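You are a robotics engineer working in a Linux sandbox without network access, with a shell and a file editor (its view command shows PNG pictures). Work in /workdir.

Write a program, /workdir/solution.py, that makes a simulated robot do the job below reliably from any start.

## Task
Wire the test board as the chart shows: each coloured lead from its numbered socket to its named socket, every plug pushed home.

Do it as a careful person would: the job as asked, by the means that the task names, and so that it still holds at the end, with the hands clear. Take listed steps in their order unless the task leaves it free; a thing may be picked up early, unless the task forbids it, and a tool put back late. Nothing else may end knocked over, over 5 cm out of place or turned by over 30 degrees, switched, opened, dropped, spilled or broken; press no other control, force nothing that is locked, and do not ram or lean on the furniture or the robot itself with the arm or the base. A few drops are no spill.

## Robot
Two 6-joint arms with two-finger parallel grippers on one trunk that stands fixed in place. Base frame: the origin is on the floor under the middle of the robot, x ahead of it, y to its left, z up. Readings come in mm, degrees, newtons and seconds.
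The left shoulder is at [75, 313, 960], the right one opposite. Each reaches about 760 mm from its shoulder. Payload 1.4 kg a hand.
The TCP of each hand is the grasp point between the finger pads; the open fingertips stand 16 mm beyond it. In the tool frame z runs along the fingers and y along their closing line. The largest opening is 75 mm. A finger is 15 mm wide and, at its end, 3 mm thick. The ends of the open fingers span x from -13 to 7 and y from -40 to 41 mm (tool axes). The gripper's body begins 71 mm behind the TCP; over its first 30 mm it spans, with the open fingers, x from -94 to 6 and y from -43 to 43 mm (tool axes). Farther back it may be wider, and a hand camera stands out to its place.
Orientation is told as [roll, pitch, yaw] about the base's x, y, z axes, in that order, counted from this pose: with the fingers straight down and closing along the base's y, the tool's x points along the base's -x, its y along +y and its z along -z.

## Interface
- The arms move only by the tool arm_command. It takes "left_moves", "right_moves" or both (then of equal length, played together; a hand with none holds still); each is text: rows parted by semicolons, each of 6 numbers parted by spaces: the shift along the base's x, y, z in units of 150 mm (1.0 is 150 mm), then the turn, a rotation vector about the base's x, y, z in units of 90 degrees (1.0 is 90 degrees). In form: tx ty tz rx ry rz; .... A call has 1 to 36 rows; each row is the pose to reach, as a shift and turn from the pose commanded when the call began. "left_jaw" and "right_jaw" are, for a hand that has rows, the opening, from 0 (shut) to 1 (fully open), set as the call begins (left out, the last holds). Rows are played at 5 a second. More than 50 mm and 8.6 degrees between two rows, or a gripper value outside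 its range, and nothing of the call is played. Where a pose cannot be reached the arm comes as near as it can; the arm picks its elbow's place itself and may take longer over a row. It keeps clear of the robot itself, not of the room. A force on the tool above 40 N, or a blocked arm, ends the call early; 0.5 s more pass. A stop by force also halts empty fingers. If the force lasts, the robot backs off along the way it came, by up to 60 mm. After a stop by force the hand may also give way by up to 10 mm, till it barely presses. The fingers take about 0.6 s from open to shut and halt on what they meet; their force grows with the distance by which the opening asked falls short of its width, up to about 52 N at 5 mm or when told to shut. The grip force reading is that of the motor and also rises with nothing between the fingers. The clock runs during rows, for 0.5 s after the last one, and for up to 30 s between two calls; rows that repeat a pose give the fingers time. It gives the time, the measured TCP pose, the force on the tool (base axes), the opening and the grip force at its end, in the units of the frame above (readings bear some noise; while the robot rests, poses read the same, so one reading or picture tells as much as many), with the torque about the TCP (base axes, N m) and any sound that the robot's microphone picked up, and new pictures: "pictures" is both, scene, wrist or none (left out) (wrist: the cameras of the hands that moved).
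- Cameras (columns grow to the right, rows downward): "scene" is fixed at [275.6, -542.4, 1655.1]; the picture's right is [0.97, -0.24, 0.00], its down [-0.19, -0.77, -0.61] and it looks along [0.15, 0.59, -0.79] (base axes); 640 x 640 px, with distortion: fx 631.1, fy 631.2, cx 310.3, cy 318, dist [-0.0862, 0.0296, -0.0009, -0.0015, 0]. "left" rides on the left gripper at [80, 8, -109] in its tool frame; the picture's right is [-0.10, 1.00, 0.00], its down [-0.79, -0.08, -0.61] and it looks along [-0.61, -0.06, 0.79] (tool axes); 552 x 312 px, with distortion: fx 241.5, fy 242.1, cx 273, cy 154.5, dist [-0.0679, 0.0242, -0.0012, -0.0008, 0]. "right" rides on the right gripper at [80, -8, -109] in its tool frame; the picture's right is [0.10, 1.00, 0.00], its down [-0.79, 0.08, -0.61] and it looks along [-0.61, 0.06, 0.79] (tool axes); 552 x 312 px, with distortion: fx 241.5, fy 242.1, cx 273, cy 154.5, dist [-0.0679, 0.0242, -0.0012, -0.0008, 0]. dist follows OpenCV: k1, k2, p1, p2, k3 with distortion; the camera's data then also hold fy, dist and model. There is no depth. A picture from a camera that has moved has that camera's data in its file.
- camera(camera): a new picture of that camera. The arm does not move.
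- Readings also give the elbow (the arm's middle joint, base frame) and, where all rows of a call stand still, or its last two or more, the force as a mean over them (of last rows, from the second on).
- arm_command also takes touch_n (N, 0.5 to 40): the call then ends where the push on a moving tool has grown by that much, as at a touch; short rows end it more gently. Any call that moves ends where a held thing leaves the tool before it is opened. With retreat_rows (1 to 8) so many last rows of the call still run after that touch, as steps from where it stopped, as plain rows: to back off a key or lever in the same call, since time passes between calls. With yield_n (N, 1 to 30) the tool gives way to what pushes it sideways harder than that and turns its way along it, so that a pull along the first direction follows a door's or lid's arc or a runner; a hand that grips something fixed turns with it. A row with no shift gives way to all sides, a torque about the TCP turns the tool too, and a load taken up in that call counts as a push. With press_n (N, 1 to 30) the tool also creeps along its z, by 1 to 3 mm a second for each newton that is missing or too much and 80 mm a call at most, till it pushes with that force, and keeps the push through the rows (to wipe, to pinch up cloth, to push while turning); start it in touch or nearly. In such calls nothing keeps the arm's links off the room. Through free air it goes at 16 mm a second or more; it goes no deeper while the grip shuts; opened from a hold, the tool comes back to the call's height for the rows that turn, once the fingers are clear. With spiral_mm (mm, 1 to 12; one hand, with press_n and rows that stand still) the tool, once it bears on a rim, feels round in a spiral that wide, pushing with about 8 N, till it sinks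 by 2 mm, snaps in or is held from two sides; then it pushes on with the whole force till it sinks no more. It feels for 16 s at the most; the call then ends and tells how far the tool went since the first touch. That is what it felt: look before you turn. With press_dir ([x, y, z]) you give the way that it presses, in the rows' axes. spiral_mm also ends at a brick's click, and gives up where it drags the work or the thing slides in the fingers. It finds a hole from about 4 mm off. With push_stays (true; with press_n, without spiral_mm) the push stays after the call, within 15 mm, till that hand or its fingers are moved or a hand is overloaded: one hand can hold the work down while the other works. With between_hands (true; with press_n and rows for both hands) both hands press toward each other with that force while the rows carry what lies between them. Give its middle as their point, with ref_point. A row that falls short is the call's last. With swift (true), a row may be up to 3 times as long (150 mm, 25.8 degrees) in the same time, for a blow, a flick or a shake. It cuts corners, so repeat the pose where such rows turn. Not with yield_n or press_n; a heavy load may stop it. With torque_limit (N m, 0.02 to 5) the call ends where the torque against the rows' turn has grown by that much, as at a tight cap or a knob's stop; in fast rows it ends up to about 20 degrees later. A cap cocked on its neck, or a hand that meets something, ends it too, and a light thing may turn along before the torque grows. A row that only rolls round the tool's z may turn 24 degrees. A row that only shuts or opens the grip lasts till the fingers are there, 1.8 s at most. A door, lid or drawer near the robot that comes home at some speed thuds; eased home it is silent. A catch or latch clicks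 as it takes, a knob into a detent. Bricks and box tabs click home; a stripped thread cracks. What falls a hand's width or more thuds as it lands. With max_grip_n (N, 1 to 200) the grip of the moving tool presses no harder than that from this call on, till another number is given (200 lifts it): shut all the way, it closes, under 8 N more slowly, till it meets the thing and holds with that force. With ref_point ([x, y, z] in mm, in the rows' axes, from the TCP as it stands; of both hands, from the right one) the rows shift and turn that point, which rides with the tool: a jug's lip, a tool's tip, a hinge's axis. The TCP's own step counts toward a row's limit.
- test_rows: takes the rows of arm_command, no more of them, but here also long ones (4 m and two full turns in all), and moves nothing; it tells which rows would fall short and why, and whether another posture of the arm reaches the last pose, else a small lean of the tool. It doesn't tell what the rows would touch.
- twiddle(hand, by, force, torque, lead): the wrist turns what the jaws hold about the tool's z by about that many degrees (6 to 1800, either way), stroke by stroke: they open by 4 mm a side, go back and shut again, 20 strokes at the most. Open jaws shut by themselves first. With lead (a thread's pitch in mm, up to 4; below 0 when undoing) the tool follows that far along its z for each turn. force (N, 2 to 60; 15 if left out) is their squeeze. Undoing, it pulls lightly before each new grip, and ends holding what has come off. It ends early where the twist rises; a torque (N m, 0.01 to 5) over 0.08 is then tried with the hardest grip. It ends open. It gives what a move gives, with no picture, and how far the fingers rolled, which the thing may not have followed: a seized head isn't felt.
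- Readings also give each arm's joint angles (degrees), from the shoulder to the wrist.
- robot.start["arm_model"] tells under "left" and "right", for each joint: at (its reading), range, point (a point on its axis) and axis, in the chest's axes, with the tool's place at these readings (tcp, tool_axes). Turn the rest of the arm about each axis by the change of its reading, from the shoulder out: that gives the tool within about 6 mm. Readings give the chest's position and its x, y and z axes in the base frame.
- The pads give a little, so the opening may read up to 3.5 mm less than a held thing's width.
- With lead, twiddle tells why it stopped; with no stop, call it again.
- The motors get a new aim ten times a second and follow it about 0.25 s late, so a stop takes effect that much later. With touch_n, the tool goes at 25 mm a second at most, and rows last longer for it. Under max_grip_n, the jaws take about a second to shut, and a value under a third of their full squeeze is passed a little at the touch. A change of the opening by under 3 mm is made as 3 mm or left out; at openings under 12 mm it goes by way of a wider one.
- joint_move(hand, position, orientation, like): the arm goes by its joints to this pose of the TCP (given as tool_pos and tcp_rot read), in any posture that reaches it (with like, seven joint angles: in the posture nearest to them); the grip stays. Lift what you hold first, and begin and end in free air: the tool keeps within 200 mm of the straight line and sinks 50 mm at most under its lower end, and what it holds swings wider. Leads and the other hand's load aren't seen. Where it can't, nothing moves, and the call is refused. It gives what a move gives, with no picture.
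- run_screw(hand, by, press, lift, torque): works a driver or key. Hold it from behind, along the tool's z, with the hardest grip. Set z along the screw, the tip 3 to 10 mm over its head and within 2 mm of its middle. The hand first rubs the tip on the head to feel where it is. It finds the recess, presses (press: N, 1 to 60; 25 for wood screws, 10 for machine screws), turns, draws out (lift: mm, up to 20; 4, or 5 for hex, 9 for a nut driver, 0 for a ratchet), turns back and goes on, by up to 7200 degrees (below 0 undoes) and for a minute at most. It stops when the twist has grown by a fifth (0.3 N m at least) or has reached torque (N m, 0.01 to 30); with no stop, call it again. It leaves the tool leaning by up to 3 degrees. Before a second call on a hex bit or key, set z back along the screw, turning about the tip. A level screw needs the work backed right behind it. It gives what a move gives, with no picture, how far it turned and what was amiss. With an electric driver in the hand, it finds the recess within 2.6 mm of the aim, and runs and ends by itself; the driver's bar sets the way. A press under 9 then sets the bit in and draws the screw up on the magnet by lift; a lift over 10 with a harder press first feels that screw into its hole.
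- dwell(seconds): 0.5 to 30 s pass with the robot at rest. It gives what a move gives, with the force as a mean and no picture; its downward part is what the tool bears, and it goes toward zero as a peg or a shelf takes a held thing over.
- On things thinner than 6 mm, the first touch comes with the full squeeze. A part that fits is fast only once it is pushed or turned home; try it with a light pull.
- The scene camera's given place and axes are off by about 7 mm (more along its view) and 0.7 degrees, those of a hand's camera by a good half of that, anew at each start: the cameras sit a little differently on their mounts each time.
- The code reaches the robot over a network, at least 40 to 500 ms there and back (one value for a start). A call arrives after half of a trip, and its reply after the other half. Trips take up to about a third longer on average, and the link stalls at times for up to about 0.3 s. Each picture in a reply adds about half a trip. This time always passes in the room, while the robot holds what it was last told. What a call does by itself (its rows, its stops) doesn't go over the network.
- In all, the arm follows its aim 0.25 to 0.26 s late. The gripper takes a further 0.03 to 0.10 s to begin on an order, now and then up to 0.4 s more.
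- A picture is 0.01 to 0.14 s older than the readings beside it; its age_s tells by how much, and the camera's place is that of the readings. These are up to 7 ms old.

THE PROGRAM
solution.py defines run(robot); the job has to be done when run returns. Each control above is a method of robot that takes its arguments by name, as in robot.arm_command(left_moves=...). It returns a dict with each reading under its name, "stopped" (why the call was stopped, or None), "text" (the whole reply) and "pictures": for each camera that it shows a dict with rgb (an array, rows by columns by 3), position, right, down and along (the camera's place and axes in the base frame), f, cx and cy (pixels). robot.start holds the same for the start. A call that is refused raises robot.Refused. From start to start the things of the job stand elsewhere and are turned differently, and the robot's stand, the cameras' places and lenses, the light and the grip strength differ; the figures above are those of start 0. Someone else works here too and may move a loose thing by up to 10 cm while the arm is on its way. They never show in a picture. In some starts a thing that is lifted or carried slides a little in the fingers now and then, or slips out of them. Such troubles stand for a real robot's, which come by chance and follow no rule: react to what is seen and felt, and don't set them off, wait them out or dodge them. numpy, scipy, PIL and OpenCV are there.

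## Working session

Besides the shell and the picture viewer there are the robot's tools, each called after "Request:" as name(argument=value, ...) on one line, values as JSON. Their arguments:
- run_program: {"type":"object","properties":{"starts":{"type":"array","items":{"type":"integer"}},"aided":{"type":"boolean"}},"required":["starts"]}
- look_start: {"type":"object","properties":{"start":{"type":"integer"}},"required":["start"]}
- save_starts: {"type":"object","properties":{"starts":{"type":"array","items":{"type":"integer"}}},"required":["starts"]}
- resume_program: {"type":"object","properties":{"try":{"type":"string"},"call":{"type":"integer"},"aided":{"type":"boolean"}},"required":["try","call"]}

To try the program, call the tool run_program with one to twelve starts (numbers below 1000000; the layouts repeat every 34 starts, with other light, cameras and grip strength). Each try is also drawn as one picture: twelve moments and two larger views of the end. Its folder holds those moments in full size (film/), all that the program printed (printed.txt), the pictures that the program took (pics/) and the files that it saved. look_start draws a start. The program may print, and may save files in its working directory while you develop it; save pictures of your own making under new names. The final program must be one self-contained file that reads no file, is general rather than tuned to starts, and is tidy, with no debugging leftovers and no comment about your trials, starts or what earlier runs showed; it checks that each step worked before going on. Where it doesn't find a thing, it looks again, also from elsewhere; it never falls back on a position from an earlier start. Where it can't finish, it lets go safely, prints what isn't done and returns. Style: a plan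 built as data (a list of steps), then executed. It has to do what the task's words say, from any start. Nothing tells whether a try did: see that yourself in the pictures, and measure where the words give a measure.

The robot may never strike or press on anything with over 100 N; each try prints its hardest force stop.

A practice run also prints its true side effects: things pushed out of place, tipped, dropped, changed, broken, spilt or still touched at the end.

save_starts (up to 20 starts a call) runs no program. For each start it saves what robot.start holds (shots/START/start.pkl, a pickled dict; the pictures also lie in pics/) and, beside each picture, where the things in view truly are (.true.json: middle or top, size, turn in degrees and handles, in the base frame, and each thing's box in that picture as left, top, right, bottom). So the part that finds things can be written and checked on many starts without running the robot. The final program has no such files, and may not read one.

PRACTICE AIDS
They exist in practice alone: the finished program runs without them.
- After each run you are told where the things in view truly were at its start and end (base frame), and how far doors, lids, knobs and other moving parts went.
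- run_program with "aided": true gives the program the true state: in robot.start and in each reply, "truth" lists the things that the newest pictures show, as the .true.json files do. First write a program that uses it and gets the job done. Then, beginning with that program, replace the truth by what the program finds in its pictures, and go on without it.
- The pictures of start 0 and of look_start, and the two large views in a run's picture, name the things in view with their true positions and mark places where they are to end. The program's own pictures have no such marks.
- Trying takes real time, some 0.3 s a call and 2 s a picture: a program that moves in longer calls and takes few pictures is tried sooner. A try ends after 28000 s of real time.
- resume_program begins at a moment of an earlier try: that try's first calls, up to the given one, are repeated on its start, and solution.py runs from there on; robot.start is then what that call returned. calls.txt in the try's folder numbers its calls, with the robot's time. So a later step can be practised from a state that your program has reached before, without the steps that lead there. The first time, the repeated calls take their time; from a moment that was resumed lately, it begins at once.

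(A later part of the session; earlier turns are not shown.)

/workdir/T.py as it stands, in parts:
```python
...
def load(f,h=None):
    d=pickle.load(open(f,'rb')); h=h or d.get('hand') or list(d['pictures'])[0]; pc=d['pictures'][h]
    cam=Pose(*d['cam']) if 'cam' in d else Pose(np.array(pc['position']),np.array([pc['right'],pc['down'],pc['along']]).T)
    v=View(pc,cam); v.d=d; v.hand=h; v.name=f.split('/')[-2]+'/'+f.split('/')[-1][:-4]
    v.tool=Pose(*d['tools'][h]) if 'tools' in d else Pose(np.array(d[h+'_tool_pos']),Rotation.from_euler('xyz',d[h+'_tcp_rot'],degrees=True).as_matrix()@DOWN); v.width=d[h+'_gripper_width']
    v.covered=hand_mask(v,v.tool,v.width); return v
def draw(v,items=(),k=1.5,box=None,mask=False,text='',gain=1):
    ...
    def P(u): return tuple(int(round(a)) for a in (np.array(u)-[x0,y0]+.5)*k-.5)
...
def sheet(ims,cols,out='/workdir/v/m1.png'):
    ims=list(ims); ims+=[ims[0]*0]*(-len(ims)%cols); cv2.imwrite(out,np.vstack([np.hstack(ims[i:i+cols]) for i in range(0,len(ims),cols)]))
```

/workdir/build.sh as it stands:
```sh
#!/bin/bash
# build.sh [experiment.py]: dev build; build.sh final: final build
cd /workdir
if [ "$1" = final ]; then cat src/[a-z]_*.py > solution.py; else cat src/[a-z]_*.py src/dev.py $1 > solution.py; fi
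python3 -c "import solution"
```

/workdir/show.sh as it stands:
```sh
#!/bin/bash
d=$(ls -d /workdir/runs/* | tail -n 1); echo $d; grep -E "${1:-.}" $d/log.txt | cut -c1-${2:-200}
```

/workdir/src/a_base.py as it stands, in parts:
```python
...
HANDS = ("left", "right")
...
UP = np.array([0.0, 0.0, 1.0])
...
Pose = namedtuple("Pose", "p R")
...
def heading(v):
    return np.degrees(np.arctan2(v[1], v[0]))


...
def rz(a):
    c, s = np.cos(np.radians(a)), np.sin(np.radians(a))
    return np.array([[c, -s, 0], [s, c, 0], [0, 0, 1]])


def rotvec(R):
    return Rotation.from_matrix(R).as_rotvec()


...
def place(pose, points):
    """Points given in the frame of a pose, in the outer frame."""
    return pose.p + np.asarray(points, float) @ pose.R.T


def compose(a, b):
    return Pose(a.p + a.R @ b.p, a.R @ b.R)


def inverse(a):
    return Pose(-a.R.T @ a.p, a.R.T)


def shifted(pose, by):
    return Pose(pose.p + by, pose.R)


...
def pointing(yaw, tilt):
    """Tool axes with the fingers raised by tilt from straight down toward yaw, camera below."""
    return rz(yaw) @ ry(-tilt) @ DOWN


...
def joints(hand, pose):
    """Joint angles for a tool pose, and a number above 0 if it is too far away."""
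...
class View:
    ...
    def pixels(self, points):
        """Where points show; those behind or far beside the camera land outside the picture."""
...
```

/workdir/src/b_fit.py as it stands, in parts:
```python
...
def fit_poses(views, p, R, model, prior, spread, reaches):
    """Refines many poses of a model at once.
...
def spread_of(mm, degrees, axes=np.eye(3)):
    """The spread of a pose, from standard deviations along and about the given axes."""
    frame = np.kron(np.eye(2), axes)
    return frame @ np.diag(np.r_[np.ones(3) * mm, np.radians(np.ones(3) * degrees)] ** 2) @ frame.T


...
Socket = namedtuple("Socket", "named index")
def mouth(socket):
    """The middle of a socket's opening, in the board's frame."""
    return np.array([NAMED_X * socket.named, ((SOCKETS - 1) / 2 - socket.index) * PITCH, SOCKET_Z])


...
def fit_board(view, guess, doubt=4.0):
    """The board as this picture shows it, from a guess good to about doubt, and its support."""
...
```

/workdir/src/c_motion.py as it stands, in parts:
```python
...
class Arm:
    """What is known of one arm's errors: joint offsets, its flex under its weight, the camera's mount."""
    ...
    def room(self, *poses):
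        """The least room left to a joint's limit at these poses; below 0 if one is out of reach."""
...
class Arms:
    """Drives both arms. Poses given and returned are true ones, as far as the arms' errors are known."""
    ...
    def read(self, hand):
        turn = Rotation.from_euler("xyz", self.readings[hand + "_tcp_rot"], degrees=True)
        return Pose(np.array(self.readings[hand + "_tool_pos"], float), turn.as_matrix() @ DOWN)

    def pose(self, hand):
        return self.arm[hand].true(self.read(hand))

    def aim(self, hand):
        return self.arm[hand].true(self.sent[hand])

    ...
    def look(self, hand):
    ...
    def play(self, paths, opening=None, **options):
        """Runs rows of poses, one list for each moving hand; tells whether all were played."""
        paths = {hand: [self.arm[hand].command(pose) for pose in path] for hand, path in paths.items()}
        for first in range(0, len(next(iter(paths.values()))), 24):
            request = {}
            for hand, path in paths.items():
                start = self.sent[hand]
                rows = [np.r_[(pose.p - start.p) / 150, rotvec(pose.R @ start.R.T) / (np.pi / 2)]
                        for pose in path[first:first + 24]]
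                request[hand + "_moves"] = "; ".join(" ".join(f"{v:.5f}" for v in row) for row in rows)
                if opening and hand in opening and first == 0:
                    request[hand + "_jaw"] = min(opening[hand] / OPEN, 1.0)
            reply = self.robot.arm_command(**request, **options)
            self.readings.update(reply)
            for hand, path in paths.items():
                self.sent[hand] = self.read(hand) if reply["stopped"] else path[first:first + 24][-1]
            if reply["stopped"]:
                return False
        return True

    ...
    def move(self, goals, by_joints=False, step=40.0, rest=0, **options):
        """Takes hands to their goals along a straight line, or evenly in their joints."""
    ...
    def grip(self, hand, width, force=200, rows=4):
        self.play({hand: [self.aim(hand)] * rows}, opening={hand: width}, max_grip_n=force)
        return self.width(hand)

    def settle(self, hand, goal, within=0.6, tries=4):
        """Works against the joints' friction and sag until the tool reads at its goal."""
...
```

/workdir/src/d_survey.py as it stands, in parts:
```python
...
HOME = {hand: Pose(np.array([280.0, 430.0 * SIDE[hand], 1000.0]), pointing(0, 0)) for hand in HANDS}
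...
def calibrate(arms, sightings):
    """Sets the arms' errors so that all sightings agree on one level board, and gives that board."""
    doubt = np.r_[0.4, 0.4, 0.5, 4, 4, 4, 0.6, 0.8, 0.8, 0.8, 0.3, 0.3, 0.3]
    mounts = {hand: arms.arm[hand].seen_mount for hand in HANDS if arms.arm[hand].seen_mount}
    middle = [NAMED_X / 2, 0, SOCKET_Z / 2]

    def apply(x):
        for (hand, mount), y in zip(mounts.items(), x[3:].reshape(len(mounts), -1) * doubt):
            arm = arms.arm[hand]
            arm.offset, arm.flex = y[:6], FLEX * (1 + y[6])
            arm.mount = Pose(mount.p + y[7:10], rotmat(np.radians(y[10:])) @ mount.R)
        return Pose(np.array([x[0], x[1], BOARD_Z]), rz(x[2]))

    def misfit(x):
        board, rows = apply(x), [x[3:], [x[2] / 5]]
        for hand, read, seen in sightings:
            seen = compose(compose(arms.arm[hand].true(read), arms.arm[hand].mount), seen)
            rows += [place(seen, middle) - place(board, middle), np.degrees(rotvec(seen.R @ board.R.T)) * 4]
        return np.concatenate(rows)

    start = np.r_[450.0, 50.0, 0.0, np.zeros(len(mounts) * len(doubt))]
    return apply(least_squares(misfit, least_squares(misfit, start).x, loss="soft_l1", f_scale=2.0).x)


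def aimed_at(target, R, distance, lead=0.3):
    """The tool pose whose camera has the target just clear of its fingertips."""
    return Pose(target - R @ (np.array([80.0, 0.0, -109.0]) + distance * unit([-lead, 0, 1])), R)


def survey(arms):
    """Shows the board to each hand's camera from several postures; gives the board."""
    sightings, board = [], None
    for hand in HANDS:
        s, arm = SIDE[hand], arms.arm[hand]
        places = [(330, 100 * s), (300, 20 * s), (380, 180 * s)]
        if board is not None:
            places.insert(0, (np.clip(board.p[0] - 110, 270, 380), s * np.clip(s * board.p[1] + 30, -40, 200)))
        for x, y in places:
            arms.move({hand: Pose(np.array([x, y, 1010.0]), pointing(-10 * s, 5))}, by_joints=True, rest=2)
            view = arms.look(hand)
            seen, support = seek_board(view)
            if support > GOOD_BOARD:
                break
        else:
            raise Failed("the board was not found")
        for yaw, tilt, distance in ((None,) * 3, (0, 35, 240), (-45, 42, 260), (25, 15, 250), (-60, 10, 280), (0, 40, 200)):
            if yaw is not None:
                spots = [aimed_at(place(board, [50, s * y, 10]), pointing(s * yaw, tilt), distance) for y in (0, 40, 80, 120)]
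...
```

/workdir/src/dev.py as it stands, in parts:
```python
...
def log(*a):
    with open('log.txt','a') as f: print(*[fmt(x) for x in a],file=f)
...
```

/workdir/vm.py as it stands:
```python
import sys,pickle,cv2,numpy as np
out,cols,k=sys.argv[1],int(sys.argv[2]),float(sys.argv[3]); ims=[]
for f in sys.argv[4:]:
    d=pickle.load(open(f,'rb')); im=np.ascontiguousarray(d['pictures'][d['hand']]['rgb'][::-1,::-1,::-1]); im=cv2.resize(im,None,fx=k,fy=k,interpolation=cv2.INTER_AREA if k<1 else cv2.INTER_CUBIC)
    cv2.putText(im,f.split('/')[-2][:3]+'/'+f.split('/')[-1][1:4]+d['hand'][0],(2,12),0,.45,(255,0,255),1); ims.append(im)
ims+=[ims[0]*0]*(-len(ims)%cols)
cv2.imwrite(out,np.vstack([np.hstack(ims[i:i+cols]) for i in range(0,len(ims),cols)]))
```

```bash
cd /workdir; for s in 0 33 4 9; do echo == $s; grep -E "^(seek|calib|board|left|right)" runs/017_start$s/log.txt | cut -c1-190; done; sed -n '/^\[{/,$p' runs/017_start0/log.txt | cut -c1-170 | tail -n +2; ls runs/017_start0/*.pkl | tail -n 14 | tr '\n' ' '
```

```text
== 0
seek_board 2.8s [486.6, 49.9, 764.0][-0.7, -2.0, -0.8] 795.85
calibrate 0.1s [472.2, 56.2, 754.0][0.0, 0.0, -0.5] left [-0.0, 0.1, 0.1, 1.2, -0.5, 0.3] [77.0, 6.1, -104.3] res [0.1]
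calibrate 0.2s [468.8, 56.2, 754.0][0.0, 0.0, -0.5] left [-0.0, 0.1, 0.1, 1.6, -0.6, 0.3] [77.1, 6.0, -104.0] res [0.9, 0.6]
calibrate 0.2s [468.9, 56.8, 754.0][0.0, 0.0, -0.5] left [-0.0, 0.1, 0.1, 1.6, -0.8, 0.2] [77.0, 6.2, -103.7] res [0.8, 0.6, 0.7]
calibrate 0.4s [470.2, 56.5, 754.0][0.0, 0.0, -0.5] left [-0.0, 0.2, 0.0, 1.6, -0.7, 0.1] [76.9, 6.4, -103.4] res [0.8, 0.5, 0.9, 0.5]
calibrate 0.6s [471.3, 56.1, 754.0][0.0, 0.0, -0.5] left [-0.0, 0.2, -0.1, 1.6, -0.6, 0.3] [76.8, 6.1, -103.1] res [0.6, 0.7, 1.1, 0.5, 0.8]
calibrate 0.6s [470.9, 56.0, 754.0][0.0, 0.0, -0.5] left [-0.0, 0.2, -0.2, 1.7, -0.6, 0.2] [76.7, 6.0, -103.2] res [0.7, 0.7, 1.2, 0.5, 0.9, 0.4]
seek_board 2.7s [477.0, 57.2, 755.5][-0.4, 0.5, 0.1] 800.01
calibrate 0.9s [475.2, 61.9, 754.0][0.0, 0.0, 0.5] right [0.2, -0.1, 0.1, -0.7, -0.3, -0.4] [81.6, -11.5, -108.5] res [0.7, 0.9, 1.2, 0.4, 0.8, 0.4, 0.7]
calibrate 1.1s [474.9, 61.1, 754.0][0.0, 0.0, 0.5] right [0.2, -0.1, 0.1, -0.3, -0.5, -0.1] [81.6, -11.6, -108.3] res [0.8, 0.9, 1.3, 0.4, 0.8, 0.4, 1.2, 0.5]
board [474.9, 61.1, 754.0][0.0, 0.0, 0.5]
left [-0.8, 0.2, -0.3, 1.6, -0.6, 0.4] [0.0, 0.2, 0.5, 0.8, 0.8, 0.4] [76.5, 6.0, -103.1]
right [0.2, -0.1, 0.1, -0.3, -0.5, -0.1] [0.0, 0.1, 0.3, 0.5, 0.5, 0.3] [81.6, -11.6, -108.3]
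== 33
seek_board 2.8s [430.8, -12.6, 765.3][-3.8, -0.8, 0.6] 696.5
calibrate 0.1s [422.8, 15.9, 754.0][0.0, 0.0, 0.3] left [0.0, 0.0, 0.1, 2.1, 2.6, -0.4] [82.5, 9.4, -111.4] res [0.0]
calibrate 0.2s [420.5, 16.5, 754.0][0.0, 0.0, 0.7] left [0.0, 0.0, 0.0, 2.5, 2.5, -0.2] [82.5, 9.3, -111.2] res [0.6, 0.4]
calibrate 0.2s [420.2, 17.0, 754.0][0.0, 0.0, 0.5] left [0.0, 0.0, 0.0, 2.4, 2.5, -0.4] [82.8, 9.6, -111.0] res [0.5, 0.5, 1.1]
calibrate 0.4s [421.3, 16.6, 754.0][0.0, 0.0, 0.4] left [0.0, 0.2, -0.1, 2.5, 2.6, -0.5] [82.5, 9.7, -110.8] res [0.5, 0.6, 1.4, 1.0]
calibrate 0.5s [422.6, 15.9, 754.0][0.0, 0.0, 0.5] left [0.0, 0.2, -0.3, 2.5, 2.7, -0.3] [82.4, 9.3, -110.5] res [0.4, 0.3, 1.8, 0.9, 1.3]
calibrate 0.6s [422.0, 15.7, 754.0][0.0, 0.0, 0.5] left [0.0, 0.2, -0.4, 2.6, 2.6, -0.4] [82.4, 9.2, -110.5] res [0.4, 0.5, 1.7, 0.8, 1.4, 0.3]
seek_board 3.3s [431.0, 49.4, 773.2][6.1, -2.7, -1.6] 693.25
calibrate 0.7s [414.6, 7.1, 754.0][0.0, 0.0, -0.9] right [-0.2, 0.8, 0.3, 3.7, 2.1, -1.2] [84.1, -9.6, -116.8] res [0.4, 0.6, 1.8, 0.9, 1.5, 0.3, 0.6]
calibrate 1.0s [413.2, 5.3, 754.0][0.0, 0.0, -0.9] right [-0.8, 0.8, -0.1, 4.3, 1.9, -2.0] [84.0, -9.3, -116.4] res [0.8, 0.6, 1.9, 1.0, 1.5, 0.3, 1.3, 1.5]
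calibrate 1.1s [412.9, 4.7, 754.0][0.0, 0.0, -1.0] right [-0.7, 0.8, -0.1, 4.3, 1.7, -2.1] [83.9, -9.5, -115.9] res [0.9, 0.6, 1.9, 0.9, 1.5, 0.3, 1.1, 1.4, 1.1]
calibrate 1.0s [413.1, 4.7, 754.0][0.0, 0.0, -0.9] right [-0.7, 0.8, -0.2, 4.5, 1.6, -2.2] [83.8, -9.7, -115.7] res [1.1, 0.6, 2.0, 0.9, 1.4, 0.4, 1.5, 1.6, 1.3, 1.7]
calibrate 1.6s [414.7, 6.8, 754.0][0.0, 0.0, -0.7] right [-0.6, 1.1, -0.6, 4.8, 2.0, -2.0] [84.0, -9.0, -115.4] res [0.9, 0.6, 1.9, 0.9, 1.5, 0.3, 2.6, 1.9, 2.0, 1.9, 3.3]
calibrate 1.7s [414.2, 6.3, 754.0][0.0, 0.0, -0.7] right [-0.7, 1.0, -0.7, 4.9, 1.9, -2.1] [84.0, -8.9, -114.9] res [1.0, 0.6, 1.9, 0.9, 1.5, 0.3, 2.5, 1.2, 1.7, 2.1, 3.5, 1.8]
board [414.2, 6.3, 754.0][0.0, 0.0, -0.7]
left [1.4, 0.2, -0.3, 2.6, 2.5, -0.1] [0.0, 0.2, 0.5, 0.9, 0.9, 0.4] [82.6, 8.9, -110.6]
right [-0.7, 1.0, -0.7, 4.9, 1.9, -2.1] [0.0, 0.3, 0.8, 1.3, 1.3, 0.7] [84.0, -8.9, -114.9]
== 4
seek_board 2.5s [337.4, 147.8, 757.3][-1.6, -1.6, 1.4] 692.26
calibrate 0.1s [325.0, 160.3, 754.0][0.0, 0.0, 0.8] left [0.0, 0.1, 0.1, 1.3, 0.5, -0.6] [89.6, 5.1, -115.9] res [0.1]
calibrate 0.2s [322.4, 161.5, 754.0][0.0, 0.0, 0.5] left [0.0, 0.1, 0.2, 1.4, 0.3, -1.0] [90.0, 5.5, -115.3] res [1.0, 1.1]
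calibrate 0.2s [322.0, 160.4, 754.0][0.0, 0.0, 0.4] left [0.0, 0.0, 0.2, 1.5, 0.4, -1.1] [89.6, 5.3, -114.8] res [2.0, 1.4, 1.3]
calibrate 0.4s [322.4, 160.4, 754.0][0.0, 0.0, 0.4] left [0.0, 0.0, 0.3, 1.6, 0.5, -1.1] [89.5, 5.2, -114.6] res [1.7, 1.7, 1.3, 0.5]
seek_board 3.0s [324.1, 158.0, 756.2][-1.1, -0.5, 4.7] 806.53
calibrate 0.7s [325.4, 163.9, 754.0][0.0, 0.0, 1.4] right [0.1, -0.1, 0.1, -0.7, -0.9, 3.4] [86.6, -9.4, -113.0] res [1.4, 1.9, 1.6, 0.5, 0.6]
calibrate 0.7s [325.0, 164.3, 754.0][0.0, 0.0, 1.2] right [-0.0, -0.1, 0.3, -0.8, -1.2, 3.2] [86.8, -9.7, -112.8] res [1.5, 1.7, 1.6, 0.5, 0.9, 0.6]
calibrate 1.0s [325.1, 164.5, 754.0][0.0, 0.0, 1.1] right [0.1, -0.1, 0.4, -0.9, -0.9, 3.4] [87.1, -9.9, -112.8] res [1.5, 1.7, 1.6, 0.5, 1.1, 0.9, 0.4]
calibrate 1.0s [325.5, 165.2, 754.0][0.0, 0.0, 1.2] right [0.2, -0.1, 0.4, -1.0, -0.7, 3.5] [87.0, -9.6, -112.7] res [1.5, 1.7, 1.7, 0.5, 0.7, 1.2, 0.5, 1.1]
board [325.5, 165.2, 754.0][0.0, 0.0, 1.2]
left [-0.9, 0.1, 0.2, 1.6, 0.6, -1.2] [0.0, 0.1, 0.2, 0.3, 0.3, 0.2] [89.4, 5.4, -114.5]
right [0.2, -0.1, 0.4, -1.0, -0.7, 3.5] [0.0, 0.1, 0.4, 0.6, 0.6, 0.3] [87.0, -9.6, -112.7]
== 9
seek_board 2.8s [386.2, -49.5, 760.3][-0.1, -2.9, -2.6] 753.26
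calibrate 0.1s [367.1, -47.7, 754.0][0.0, 0.0, -1.6] left [-0.0, 0.1, 0.1, 1.6, -1.5, 1.1] [78.6, 9.9, -110.4] res [0.1]
calibrate 0.2s [368.5, -46.8, 754.0][0.0, 0.0, -0.6] left [-0.0, 0.2, 0.1, 1.7, -1.4, 2.0] [78.7, 9.9, -110.4] res [0.4, 0.5]
calibrate 0.2s [368.3, -46.5, 754.0][0.0, 0.0, -0.8] left [-0.0, 0.3, 0.1, 1.6, -1.7, 1.6] [78.7, 10.3, -110.2] res [0.8, 0.6, 0.9]
calibrate 0.4s [368.1, -46.4, 754.0][0.0, 0.0, -1.0] left [-0.0, 0.2, 0.2, 1.6, -1.5, 1.4] [78.6, 10.2, -110.1] res [0.9, 1.5, 1.4, 0.9]
calibrate 0.4s [368.8, -46.5, 754.0][0.0, 0.0, -1.1] left [-0.0, 0.3, 0.1, 1.6, -1.4, 1.4] [78.6, 10.3, -110.0] res [0.8, 1.4, 1.5, 1.1, 0.8]
calibrate 0.4s [368.0, -47.4, 754.0][0.0, 0.0, -1.1] left [-0.0, 0.3, 0.1, 1.7, -1.5, 1.5] [78.8, 9.9, -109.8] res [0.8, 1.7, 1.4, 0.8, 1.0, 1.0]
seek_board 2.9s [392.4, -36.3, 765.8][2.1, -2.5, -6.8] 674.96
calibrate 1.2s [369.1, -46.0, 754.0][0.0, 0.0, -1.0] right [-0.0, 0.1, 0.4, 2.0, -0.5, -5.8] [87.7, 1.1, -112.8] res [0.9, 1.7, 1.3, 0.8, 1.0, 1.1, 0.4]
calibrate 1.2s [369.3, -45.7, 754.0][0.0, 0.0, -0.7] right [-0.7, 0.2, 0.3, 2.2, -0.5, -7.0] [87.6, 1.3, -112.1] res [0.8, 1.7, 1.3, 0.7, 1.1, 1.1, 1.6, 2.0]
calibrate 1.5s [369.0, -46.0, 754.0][0.0, 0.0, -0.8] right [-0.7, 0.2, 0.4, 2.2, -0.7, -7.1] [87.6, 1.2, -111.6] res [0.8, 1.7, 1.3, 0.7, 1.1, 1.1, 1.5, 1.8, 0.7]
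calibrate 1.4s [369.2, -46.0, 754.0][0.0, 0.0, -0.7] right [-0.7, 0.2, 0.4, 2.3, -0.5, -7.1] [87.6, 1.2, -111.4] res [0.7, 1.7, 1.4, 0.7, 1.1, 1.0, 1.8, 1.5, 0.8, 0.3]
calibrate 1.6s [369.9, -45.3, 754.0][0.0, 0.0, -0.6] right [-0.7, 0.2, 0.3, 2.3, -0.4, -7.0] [87.6, 1.4, -111.0] res [0.8, 1.7, 1.3, 0.7, 1.1, 1.1, 1.4, 1.6, 1.0, 0.5, 0.9]
calibrate 1.8s [369.5, -45.5, 754.0][0.0, 0.0, -0.7] right [-0.8, 0.2, 0.3, 2.4, -0.5, -7.1] [87.7, 1.4, -110.7] res [0.8, 1.7, 1.3, 0.7, 1.1, 1.1, 1.4, 1.0, 0.8, 0.6, 1.0, 1.8]
board [369.5, -45.5, 754.0][0.0, 0.0, -0.7]
left [-0.3, 0.3, 0.1, 1.8, -1.5, 1.7] [0.0, 0.2, 0.5, 0.8, 0.8, 0.4] [78.8, 10.0, -109.7]
right [-0.8, 0.2, 0.3, 2.4, -0.5, -7.1] [0.0, 0.1, 0.4, 0.7, 0.7, 0.3] [87.7, 1.4, -110.7]
  mv l t 64.6 [389.0, 227.0, 817.9] [0.1, 0.0, 104.7] err [0.9, -0.4, 0.4] F [-1.6, 0.53, 1.39] w 36.0  
  mv l t 66.2 [388.7, 226.9, 817.6] [0.1, 0.0, 104.9] err [1.4, -0.9, 0.4] F [0.23, 0.2, 1.12] w 36.0  
  mv l t 67.8 [386.4, 227.9, 816.5] [0.4, -0.1, 105.1] err [-0.4, -0.3, -0.5] F [2.76, -0.58, -0.71] w 36.0  
  mv l t 69.4 [387.1, 227.3, 817.1] [0.2, -0.1, 105.0] err [-1.2, -0.5, -0.8] F [-1.32, 0.54, -1.07] w 36.0  
  mv l t 71.0 [389.4, 227.4, 818.0] [-0.1, 0.1, 105.0] err [0.3, -0.5, -0.2] F [1.65, -0.37, -0.46] w 36.0  
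  look l 12 
  mv l t 73.7 [388.4, 228.3, 764.6] [-0.5, 0.2, 105.2] err [-0.7, 0.5, 1.4] F [-0.45, -0.3, 1.53] w 36.0  
  mv l t 75.2 [386.8, 227.4, 757.2] [0.1, -0.1, 105.1] err [-2.0, 0.4, 0.5] F [-1.76, 0.62, 1.46] w 36.0  
  mv l t 76.8 [388.5, 227.1, 757.8] [-0.1, 0.0, 105.0] err [-1.4, 0.1, 0.8] F [-2.74, 0.64, 1.45] w 36.0  
  mv l t 78.3 [388.2, 227.6, 757.0] [0.0, 0.0, 105.1] err [-1.2, 0.3, 0.3] F [-0.73, 0.24, 1.99] w 36.0  
  look l 13 
  mv l t 83.9 [388.4, 227.8, 756.7] [0.1, 0.1, 105.1] err [-1.0, 0.6, 0.0] F [-0.34, 0.09, 0.64] w 15.8  
  look l 14 
  mv l t 87.0 [387.7, 227.4, 886.6] [0.3, -0.1, 104.9] err [-0.4, 0.0, -0.9] F [-0.3, 1.3, -2.6] w 15.8  
  look l 15 [('orange plug', [395.0, 226.0, 877.0], -165.0, 90)]
  mv l t 93.4 [514.5, 84.7, 870.4] [0.1, -34.9, 0.9] err [-0.6, 2.2, 0.8] F [-5.28, 3.57, -0.26] w 15.8  
  look l 16 [('orange plug', [527.0, 84.0, 862.0], 91.0, 55)]
room 65.26
  mv r t 95.4 [550.1, -516.8, 928.1] [-12.2, -17.0, -1.6] err [37.9, -583.1, 78.4] F [2.2, -1.2, -0.1] w 75.0  ["right hand out of reach, approached as far as the arm can
  look r 17 [('orange plug', [527.0, 83.0, 862.0], 91.0, 55)]
  mv l t 98.4 [514.7, 83.5, 785.4] [0.1, -34.9, 0.8] err [-0.4, 1.1, 2.8] F [-1.09, 0.42, 1.77] w 15.8  
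  mv l t 100.1 [514.1, 83.0, 782.0] [0.2, -34.7, 0.7] err [-1.4, 1.5, 1.8] F [-2.19, 1.68, 1.35] w 15.8  
  mv l t 101.7 [515.3, 83.0, 782.3] [0.1, -35.0, 0.6] err [-1.1, 1.9, 1.6] F [-2.83, 1.95, 1.0] w 15.8  
  mv l t 103.2 [516.2, 81.9, 782.4] [0.1, -35.1, 0.6] err [0.0, 1.2, 1.4] F [-3.75, 2.7, 0.62] w 15.8  
  mv l t 104.8 [516.0, 81.9, 782.5] [0.0, -35.1, 0.5] err [0.8, 0.6, 1.3] F [0.61, 0.19, 0.37] w 15.8  
  look l 18 [('orange plug', [529.0, 81.0, 773.0], 90.0, 55)]
  look r 19 [('orange plug', [529.0, 81.0, 773.0], 90.0, 55)]
  mv l t 110.7 [489.0, 81.1, 796.6] [-0.7, -37.5, 0.5] err [9.2, -0.5, 3.8] F [6.37, -2.35, -2.16] w 15.8  
  look l 20 [('orange plug', [506.0, 81.0, 787.0], 90.0, 27)]
  look r 21 [('orange plug', [506.0, 81.0, 787.0], 90.0, 27)]
  mv l t 114.2 [488.9, 80.9, 796.8] [-0.7, -37.5, 0.5] err [9.2, -0.7, 4.0] F [2.34, 0.9, -2.49] w 15.0  
  mv l t 115.7 [494.1, 82.0, 796.2] [0.2, -35.4, 0.2] err [1.0, -0.3, 2.1] F [-4.3, 3.0, 0.7] w 15.0  
  mv l t 117.6 [494.0, 82.1, 833.4] [0.5, -34.9, 0.0] err [0.8, -0.2, -1.2] F [-0.53, -0.01, -2.09] w 15.0  
  look l 22 [('orange plug', [508.0, 79.0, 823.0], 90.0, 30)]
  look r 23 [('orange plug', [509.0, 79.0, 823.0], 90.0, 30)]
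  mv l t 121.7 [561.6, 166.6, 831.2] [0.0, -35.4, 0.9] err [0.2, -0.3, 1.6] F [-5.42, 2.03, 0.45] w 15.0  
  mv l t 123.5 [560.4, 167.4, 817.6] [0.2, -35.1, 0.8] err [-1.0, 0.5, 2.0] F [-0.18, -0.18, 1.44] w 15.0  
  mv l t 125.1 [559.6, 167.5, 814.1] [0.3, -34.7, 0.5] err [-2.7, 1.0, 0.3] F [-4.04, 1.35, 0.81] w 15.0  
  mv l t 126.7 [563.0, 165.9, 815.6] [-0.4, -35.0, 0.8] err [-0.9, -0.0, 0.4] F [-5.14, 1.75, 0.69] w 15.0  
  mv l t 128.3 [561.6, 167.1, 814.3] [-0.0, -34.8, 0.2] err [-0.9, 0.2, -0.9] F [3.8, -1.64, -0.47] w 15.0  
  mv l t 129.9 [560.5, 167.7, 814.4] [-0.0, -34.7, 0.2] err [-1.8, 1.1, -2.0] F [5.17, -2.03, -1.57] w 15.0  
  look l 24 [('orange plug', [576.0, 164.0, 805.0], 90.0, 30)]
  look r 25 [('orange plug', [576.0, 164.0, 805.0], 90.0, 30)]
runs/017_start0/v012.pkl runs/017_start0/v013.pkl runs/017_start0/v014.pkl runs/017_start0/v015.pkl runs/017_start0/v016.pkl runs/017_start0/v017.pkl runs/017_start0/v018.pkl runs/017_start0/v019.pkl runs/017_start0/v020.pkl runs/017_start0/v021.pkl runs/017_start0/v022.pkl runs/017_start0/v023.pkl runs/017_start0/v024.pkl runs/017_start0/v025.pkl 
```

```bash
cd /workdir; grep -E "mv r" runs/017_start0/log.txt | cut -c1-330; python3 vm.py v/m1.png 3 0.95 runs/017_start0/v0{13,14,16,18,20,24}.pkl
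```

```text
  mv r t 36.7 [417.1, -248.5, 1008.7] [-1.3, -2.7, 4.9] err [64.6, -266.1, 6.6] F [-4.1, -1.7, -2.8] w 75.0  ['right hand out of reach, approached as far as the arm can: row 8 (row 8: joint 4 at its end (1 is at the shoulder); short by 24.0 mm and 0.0 degrees)']
  mv r t 43.6 [526.3, -202.4, 875.5] [1.9, -32.0, -6.1] err [61.3, -264.8, 6.2] F [3.69, 0.41, -0.07] w 75.0  
  mv r t 47.4 [524.0, -268.0, 878.1] [2.7, -39.0, 37.7] err [62.2, -266.9, 6.5] F [2.11, -0.2, -1.17] w 75.0  
  mv r t 52.9 [567.7, -313.2, 897.3] [-0.1, -12.2, -29.8] err [65.3, -265.7, 5.1] F [-0.52, 0.03, 0.32] w 75.0  
  mv r t 56.5 [552.5, -204.0, 845.9] [3.2, -37.0, -7.3] err [63.4, -265.6, 4.2] F [3.6, 0.97, -0.57] w 75.0  
  mv r t 60.4 [543.9, -520.7, 934.5] [-12.6, -16.7, -2.2] err [263.9, -90.7, -65.5] F [-3.3, 0.9, 0.7] w 75.0  ["right hand out of reach, approached as far as the arm can: row 10 (row 10: the arm can't take that pose from this posture; short by 29.0 mm and 2.0 de"]
  mv r t 95.4 [550.1, -516.8, 928.1] [-12.2, -17.0, -1.6] err [37.9, -583.1, 78.4] F [2.2, -1.2, -0.1] w 75.0  ["right hand out of reach, approached as far as the arm can: row 1 (row 1: the arm can't take that pose from this posture; short by 23.0 mm and 3.0 degr"]
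```

View /workdir/v/m1.png

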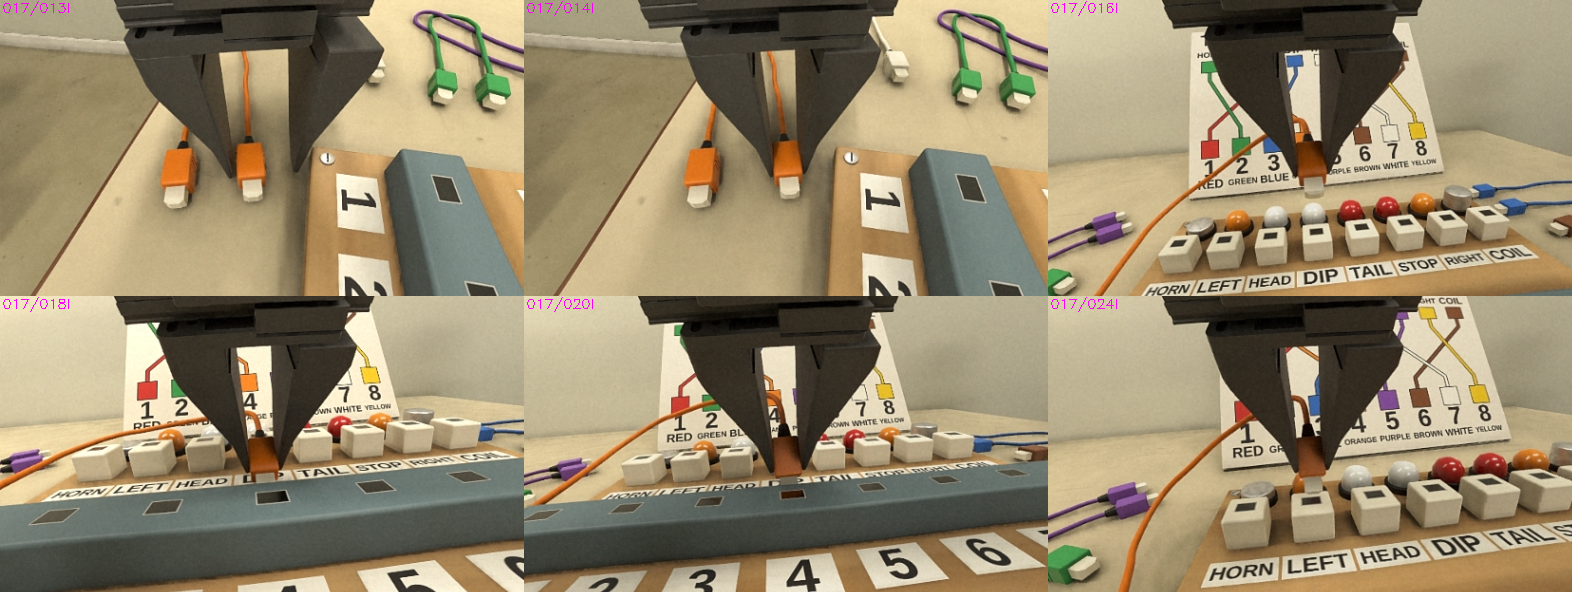

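```bash
cd /workdir
cat > t.py <<'E'
exec(open('T.py').read())
B=Pose(np.array([474.9,61.1,754]),rz(.5))
ims=[]
for k in (14,15,16,18,20,22,24):
    v=load(f'runs/017_start0/v{k:03d}.pkl'); b,s=fit_board(v,B,4); 
    tr=[t for t in v.d['truth'] if t['name']=='orange plug']; tr=max(tr,key=lambda t:t['centre'][0])
    beta=90 if k<20 else 63
    # plug in tool frame: z toward tip
    z=np.array([np.sin(np.radians(beta)),0,np.cos(np.radians(beta))]); Rp=np.c_[[0,1,0],np.cross(z,[0,1,0]),z]
    g=compose(v.tool,Pose(np.array([-3,0,9])+17.5*z,Rp))
    st=g.p+np.array(list(itertools.product((-3,0,3),(0,),(-3,0,3))))@v.tool.R.T
    p,R,su=fit_poses([v],st,np.tile(g.R,(len(st),1,1)),plug_model,g,spread_of([5,1,5],[2,10,2],v.tool.R),(6,4,3,2,2,1.5,1.5,1.5))
    i=su.argmax(); P=Pose(p[i],R[i]); L=compose(inverse(v.tool),P); Q=compose(inverse(b),P)
    print(k,int(s),b.p,np.degrees(rotvec(b.R)),'| plug sup',round(su[i]),'tool',L.p,'beta %.1f'%np.degrees(np.arctan2(L.R[0,2],L.R[2,2])),'centre in board',place(Q,[0,0,-11]),'tilt %.1f'%np.degrees(np.arccos(-Q.R[2,2])),tr['centre'],tr['tilt'],'-> board',tr['centre']-place(Q,[0,0,-11]))
    u=v.pixels(P.p).astype(int); ims.append(draw(v,[(plug_model,P),(board_model,b)],k=4,box=(u[0]-48,u[1]-45,u[0]+48,u[1]+55)))
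sheet(ims,4)
E
python3 t.py
```

```text
14 -159 [471.9  62.1 750.6] [0.4 0.8 0.2] | plug sup 52 tool [ 8.7 -0.2 16.3] beta 93.9 centre in board [-83.  168.2 -13.4] tilt 94.6 [396.0, 226.0, 747.0] 90 -> board [479.   57.8 760.4]
15 -84 [470.7  61.6 755.2] [-0.9  0.9 -0.1] | plug sup 46 tool [ 8.7 -0.3 16.4] beta 93.5 centre in board [-85.6 166.2 115.5] tilt 92.9 [395.0, 226.0, 877.0] 90 -> board [480.6  59.8 761.5]
16 418 [474.   60.7 753.7] [ 0.  -0.   0.4] | plug sup 59 tool [ 9.5 -0.3 13.6] beta 84.7 centre in board [ 49.1  23.6 107.2] tilt 49.9 [527.0, 84.0, 862.0] 55 -> board [477.9  60.4 754.8]
18 436 [473.8  59.3 753.8] [ 0.1 -0.3  0.7] | plug sup 43 tool [ 9.1 -0.4 14.8] beta 86.9 centre in board [52.3 21.7 17.8] tilt 52.1 [529.0, 81.0, 773.0] 55 -> board [476.7  59.3 755.2]
20 470 [472.   59.1 755. ] [-0.2  0.2  0.3] | plug sup 38 tool [11.5 -0.5 16.7] beta 54.0 centre in board [21.1 21.4 32.1] tilt 16.3 [506.0, 81.0, 787.0] 27 -> board [484.9  59.6 754.9]
22 461 [475.3  62.  754. ] [-0.  -0.4  0.7] | plug sup 39 tool [ 6.9 -0.  18.6] beta 57.9 centre in board [28.7 20.  70.3] tilt 23.4 [508.0, 79.0, 823.0] 30 -> board [479.3  59.  752.7]
24 202 [474.8  62.7 754.9] [0.2 0.6 0.8] | plug sup 45 tool [ 7.  -0.4 22. ] beta 54.8 centre in board [ 97.2 103.6  48.4] tilt 19.5 [576.0, 164.0, 805.0] 30 -> board [478.8  60.4 756.6]
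```

View /workdir/v/m1.png

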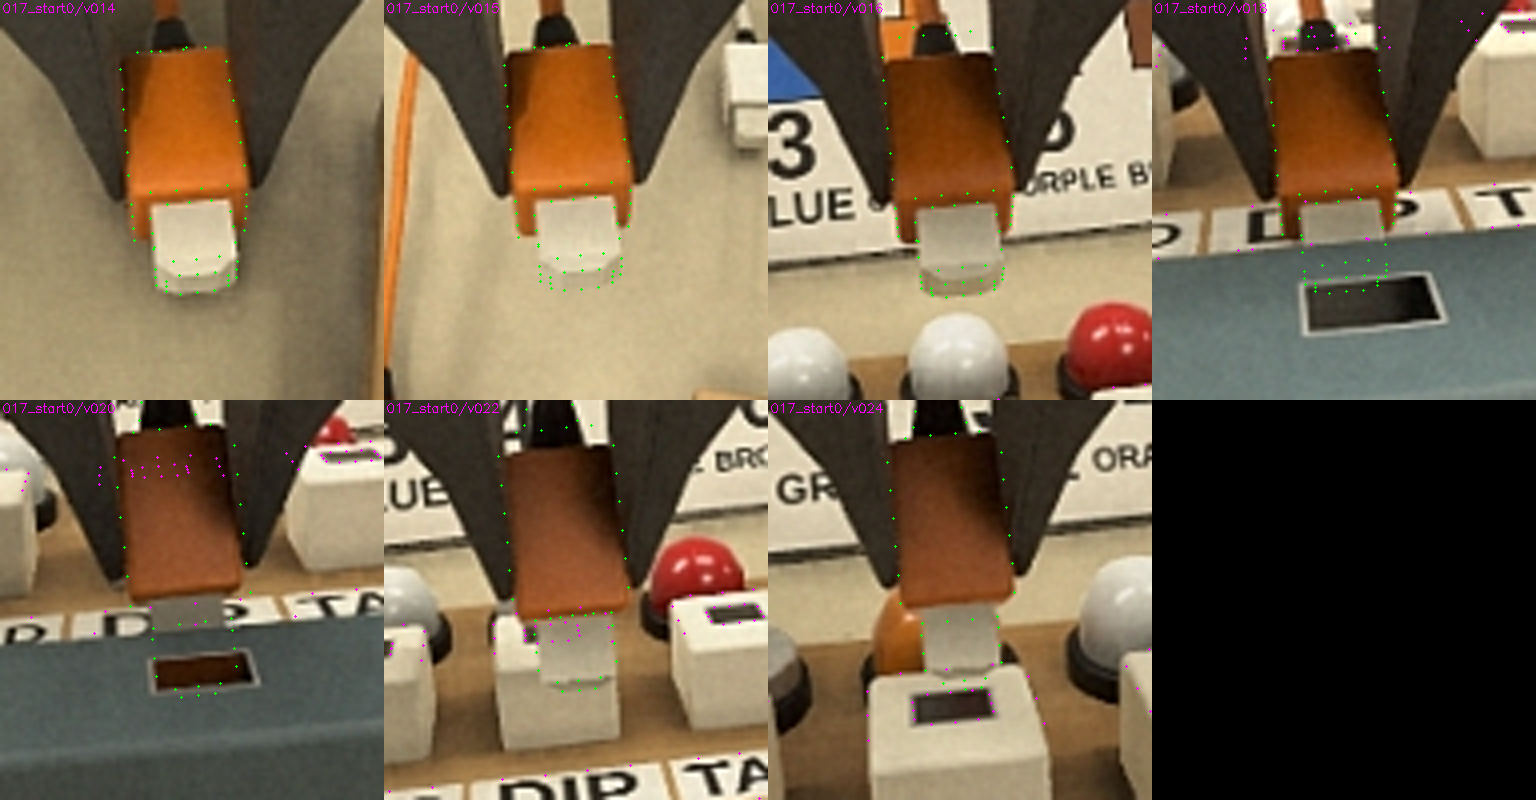

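```bash
cd /workdir; python3 - <<'E'
p='src/c_motion.py'; s=open(p).read()
s=s.replace('''            for hand, path in paths.items():
                self.sent[hand] = self.read(hand) if reply["stopped"] else path[first:first + 24][-1]
            if reply["stopped"]:
                return False
''','''            short = reply["stopped"] or "out of reach" in reply["text"]
            for hand, path in paths.items():
                self.sent[hand] = self.read(hand) if short else path[first:first + 24][-1]
            if short:
                return False
''')
open(p,'w').write(s)
p='src/d_survey.py'; s=open(p).read()
s=s.replace('''            arms.move({hand: Pose(np.array([x, y, 1010.0]), pointing(-10 * s, 5))}, by_joints=True, rest=2)
''','''            spots = (Pose(np.array([x, y, 1010.0]), pointing(-10 * s, tilt)) for tilt in range(5, 45, 4))
            arms.move({hand: next(spot for spot in spots if arm.room(spot) > 4)}, by_joints=True, rest=2)
''').replace("doubt = np.r_[0.4, 0.4, 0.5, 4,","doubt = np.r_[0.5, 0.5, 0.6, 4,")
open(p,'w').write(s)
E
cat > exp.py <<'E'
def things(a,name): return [t for t in a.readings.get('truth',[]) if t['name']==name]
def run(robot):
    a=Arms(robot)
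    T=things(a,'orange plug'); lead=things(a,'orange lead')[0]
    b=survey(a); log('board',b)
    t=T[1]; c=np.array(t['centre'])+b.p-[478,59.7,754]; log(T)
    d=rz(t['yaw'])[:,1]; d=d*np.sign(d@(c-lead['centre']))
    R=pointing(heading(-d),0); h='left'
    P=Pose(np.r_[(c-5*d)[:2],756],R)
    a.move({h:shifted(P,60*UP)},by_joints=True,rest=2,opening={h:36})
    a.move({h:shifted(P,5*UP)},step=20,rest=2); a.settle(h,P,1); a.look(h)
    a.grip(h,0,2,12); a.look(h)
    a.move({h:shifted(P,130*UP)},step=25,rest=1); a.look(h)
    G=np.array([-3,0,9.])
    # close-ups
    c=np.array([450,60,1000.])
    for yaw,tilt in ((0,80),(40,80),(-35,70)):
        R=pointing(yaw,tilt); a.move({h:Pose(c-R@G+12*UP,R)},by_joints=True,rest=2); a.look(h)
        for y2,t2 in ((90,70),):
            W=aimed_at(c,pointing(y2,t2),150,.0); log('room',a.arm['right'].room(W))
            a.move({'right':W},by_joints=True,rest=2); a.look('right')
E
cat > t.py <<'E'
exec(open('T.py').read())
A=Arm('right')
for y2,t2,D,l in ((90,70,150,0),(90,50,150,0),(90,40,90,.1),(70,40,90,.1)):
    W=aimed_at(np.array([450,60,1000.]),pointing(y2,t2),D,l); print(W.p,A.room(W),joints('right',W)[0])
E
python3 t.py
```

```text
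[ 450.    48.8 1089.2] 31.954358166312275 [ 28.   25.4  70.5  31.8  34.  -32.7]
[ 450.    80.  1087.6] -6.276671538605305 [ 35.8  51.8  13.8  79.6  51.6 -41.7]
[ 450.   126.9 1030.8] -14.715610598841566 [ 42.2  58.3  13.8  78.6  61.6 -40.2]
[ 472.9  122.9 1030.8] -10.417791215520378 [ 42.4  58.2  13.8  71.4  72.7 -21.8]
```

```bash
cd /workdir; cat > exp.py <<'E'
def things(a,name): return [t for t in a.readings.get('truth',[]) if t['name']==name]
def run(robot):
    a=Arms(robot)
    T=things(a,'orange plug'); lead=things(a,'orange lead')[0]
    b=survey(a); log('board',b)
    c=np.array([450,-218,748.])+b.p-[478,59.7,754]; h='right'
    a.move({h:Pose(c+[0,0,150],pointing(0,20))},by_joints=True)
    for yaw,tilt,D in ((0,10,140),(0,30,85),(0,50,65),(60,30,85),(-50,30,85),(-70,10,140),(0,-20,170)):
        W=aimed_at(c,pointing(yaw,tilt),D,.1 if tilt>0 else .4); log('room',a.arm[h].room(W),W.p)
        if a.arm[h].room(W)>2 and W.p[2]>762:
            a.move({h:shifted(a.aim(h),40*UP)}); a.move({h:shifted(W,40*UP)},by_joints=True); a.move({h:W},rest=2); a.look(h)
    a.move({h:shifted(a.aim(h),120*UP)}); a.move({h:HOME[h]},by_joints=True)
    t=T[1]; c=np.array(t['centre'])+b.p-[478,59.7,754]; log(T)
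    d=rz(t['yaw'])[:,1]; d=d*np.sign(d@(c-lead['centre']))
    R=pointing(heading(-d),0); h='left'
    P=Pose(np.r_[(c-5*d)[:2],756],R)
    a.move({h:shifted(P,60*UP)},by_joints=True,rest=2,opening={h:36})
    a.move({h:shifted(P,5*UP)},step=20,rest=2); a.settle(h,P,1); a.look(h)
    a.grip(h,0,2,12); a.look(h)
    a.move({h:shifted(P,130*UP)},step=25,rest=1); a.look(h)
    y=mouth(Socket(False,3))[1]
    R=b.R@pointing(0,35); G=np.array([-3,0,9.])
    def at(x,z): return Pose(place(b,[x,y,z])-R@G,R)
    a.move({h:at(48,110)},rest=2,step=25); a.look(h)
    W=aimed_at(place(b,[45,y,30]),pointing(70,50),190,.15); log('room',a.arm['right'].room(W),W.p)
    a.move({'right':W},by_joints=True,rest=2); a.look('right')
    pickle.dump((tuple(b),{h:vars(a.arm[h])|{k:tuple(getattr(a.arm[h],k)) for k in ('mount','seen_mount')} for h in HANDS},{h:tuple(a.sent[h]) for h in HANDS}),open('state.pkl','wb'))
E
./build.sh exp.py
```

```text
(no output)
```

Request:
run_program(starts=[0], aided=true)

```text
start 0: the program ran to its end; ended at 141 s after 64 calls; force stops 0; side effects: tb orange lead b is still touched; picture: runs/018_start0/film.png
truly, at the start (base frame, mm): red lead middle [463.0, -318.0, 744.0]; red plug middle [450.0, -218.0, 749.0], turned -4.0 degrees; red plug middle [492.0, -220.0, 747.0], turned -6.0 degrees; green lead middle [576.0, 424.0, 745.0]; green plug middle [532.0, 328.0, 747.0], turned 164.0 degrees; green plug middle [572.0, 329.0, 747.0], turned 162.0 degrees; blue lead middle [646.0, -258.0, 743.0]; blue plug middle [618.0, -162.0, 747.0], turned 4.0 degrees; blue plug middle [660.0, -159.0, 747.0], turned 5.0 degrees; orange lead middle [344.0, 314.0, 743.0]; orange plug middle [349.0, 213.0, 747.0], turned -165.0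 degrees; orange plug middle [389.0, 224.0, 747.0], turned -165.0 degrees; purple lead middle [598.0, 425.0, 744.0]; purple plug middle [642.0, 331.0, 747.0], turned -147.0 degrees; purple plug middle [671.0, 360.0, 747.0], turned -147.0 degrees; brown lead middle [572.0, -289.0, 743.0]
truly, at the end (base frame, mm): red lead middle [463.0, -318.0, 744.0]; red plug middle [450.0, -218.0, 749.0], turned -4.0 degrees; red plug middle [492.0, -220.0, 747.0], turned -6.0 degrees; green lead middle [576.0, 424.0, 745.0]; green plug middle [532.0, 328.0, 747.0], turned 164.0 degrees; green plug middle [572.0, 329.0, 747.0], turned 162.0 degrees; blue lead middle [646.0, -258.0, 743.0]; blue plug middle [618.0, -162.0, 747.0], turned 4.0 degrees; blue plug middle [660.0, -159.0, 747.0], turned 5.0 degrees; orange lead middle [538.0, 190.0, 815.0]; orange plug middle [409.0, 232.0, 752.0], turned 86.0 degrees; orange plug middle [517.0, 102.0, 857.0], turned 93.0 degrees; purple lead middle [598.0, 425.0, 744.0]; purple plug middle [642.0, 331.0, 747.0], turned -147.0 degrees; purple plug middle [671.0, 360.0, 747.0], turned -147.0 degrees; brown lead middle [572.0, -289.0, 743.0]
```

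```bash
cd /workdir; ./show.sh "^(board|room|calib)|look|reach" 150 | tail -n 32
```

```text
calibrate 0.5s [471.4, 55.9, 754.0][0.0, 0.0, -0.5] left [-0.0, 0.3, -0.3, 1.7, -0.6, 0.2] [76.5, 6.1, -103.2] res [0.6, 0.5, 1.0, 0.4, 1.5, 0.6]
  look r 7 
calibrate 1.0s [475.1, 61.2, 754.0][0.0, 0.0, 0.3] right [0.6, -0.1, 0.1, 0.1, 0.3, 0.2] [81.7, -11.5, -108.7] res [0.6, 0.5, 1.0, 0.5, 1.3, 0.7, 0.6]
  look r 8 
calibrate 0.9s [474.9, 61.0, 754.0][0.0, 0.0, 0.2] right [0.5, -0.1, 0.1, 0.2, 0.2, 0.1] [81.7, -11.5, -108.6] res [0.6, 0.5, 1.0, 0.5, 1.3, 0.6, 1.1,
  look r 9 
calibrate 1.4s [475.7, 62.3, 754.0][0.0, 0.0, 0.4] right [0.4, 0.1, 0.1, -0.2, 0.0, -0.3] [81.9, -11.5, -108.6] res [0.5, 0.5, 1.0, 0.5, 1.3, 0.7, 1.1
  look r 10 
calibrate 1.1s [475.8, 62.5, 754.0][0.0, 0.0, 0.4] right [0.5, 0.0, 0.1, -0.2, 0.2, -0.2] [82.1, -11.6, -108.5] res [0.6, 0.5, 1.0, 0.5, 1.3, 0.7, 1.6
  look r 11 
calibrate 1.6s [475.7, 62.3, 754.0][0.0, 0.0, 0.4] right [0.4, -0.0, 0.0, -0.2, 0.1, -0.3] [82.1, -11.6, -108.5] res [0.5, 0.5, 1.0, 0.5, 1.3, 0.7, 1.
board [475.7, 62.3, 754.0][0.0, 0.0, 0.4]
room 43.46 [507.5, -215.4, 789.3]
  look r 12 
room 72.9 [521.9, -215.4, 762.6]
  look r 13 
room 53.17 [528.9, -215.4, 775.8]
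  look r 14 
room 67.32 [484.8, -151.1, 762.6]
  look r 15 
room 62.77 [495.4, -272.2, 762.6]
  look r 16 
room 44.73 [468.1, -271.6, 789.3]
  look r 17 
room -12.43 [480.2, -215.4, 788.1]
  look l 18 
  look l 19 
  look l 20 [('orange plug', [391.0, 225.0, 875.0], -165.0, 90)]
  look l 21 [('orange plug', [523.0, 81.0, 860.0], 91.0, 55)]
room 60.07 [511.3, 58.2, 874.4]
  mv r t 140.4 [521.6, 28.4, 875.8] [0.3, -47.6, 65.8] err [10.3, -29.8, 1.4] F [-0.7, -13.7, 1.8] w 74.2  ['right hand out of reach, approached as fa
  look r 22 [('orange plug', [517.0, 102.0, 857.0], 93.0, 57)]
```

```bash
cd /workdir; ./show.sh "reach" 400 | tail -n 2; cat > t.py <<'E'
exec(open('T.py').read())
c=np.array([450,-218,748.])+[-2.3,2.6,0]
ims=[]
for k,w in ((12,50),(13,80),(14,100),(15,80),(16,80),(17,50)):
    v=load(f'runs/018_start0/v{k:03d}.pkl'); u=v.pixels(c).astype(int)
    ims.append(cv2.resize(draw(v,[],k=6,box=(u[0]-w,u[1]-w*3//4,u[0]+w,u[1]+w*3//4)),(560,420),interpolation=cv2.INTER_AREA))
sheet(ims,3)
E
python3 t.py
```

```text
/workdir/runs/018_start0
  mv r t 140.4 [521.6, 28.4, 875.8] [0.3, -47.6, 65.8] err [10.3, -29.8, 1.4] F [-0.7, -13.7, 1.8] w 74.2  ['right hand out of reach, approached as far as the arm can: row 18 (row 18: the arm would meet the other arm; short by 16.0 mm and 2.0 degrees)']
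```

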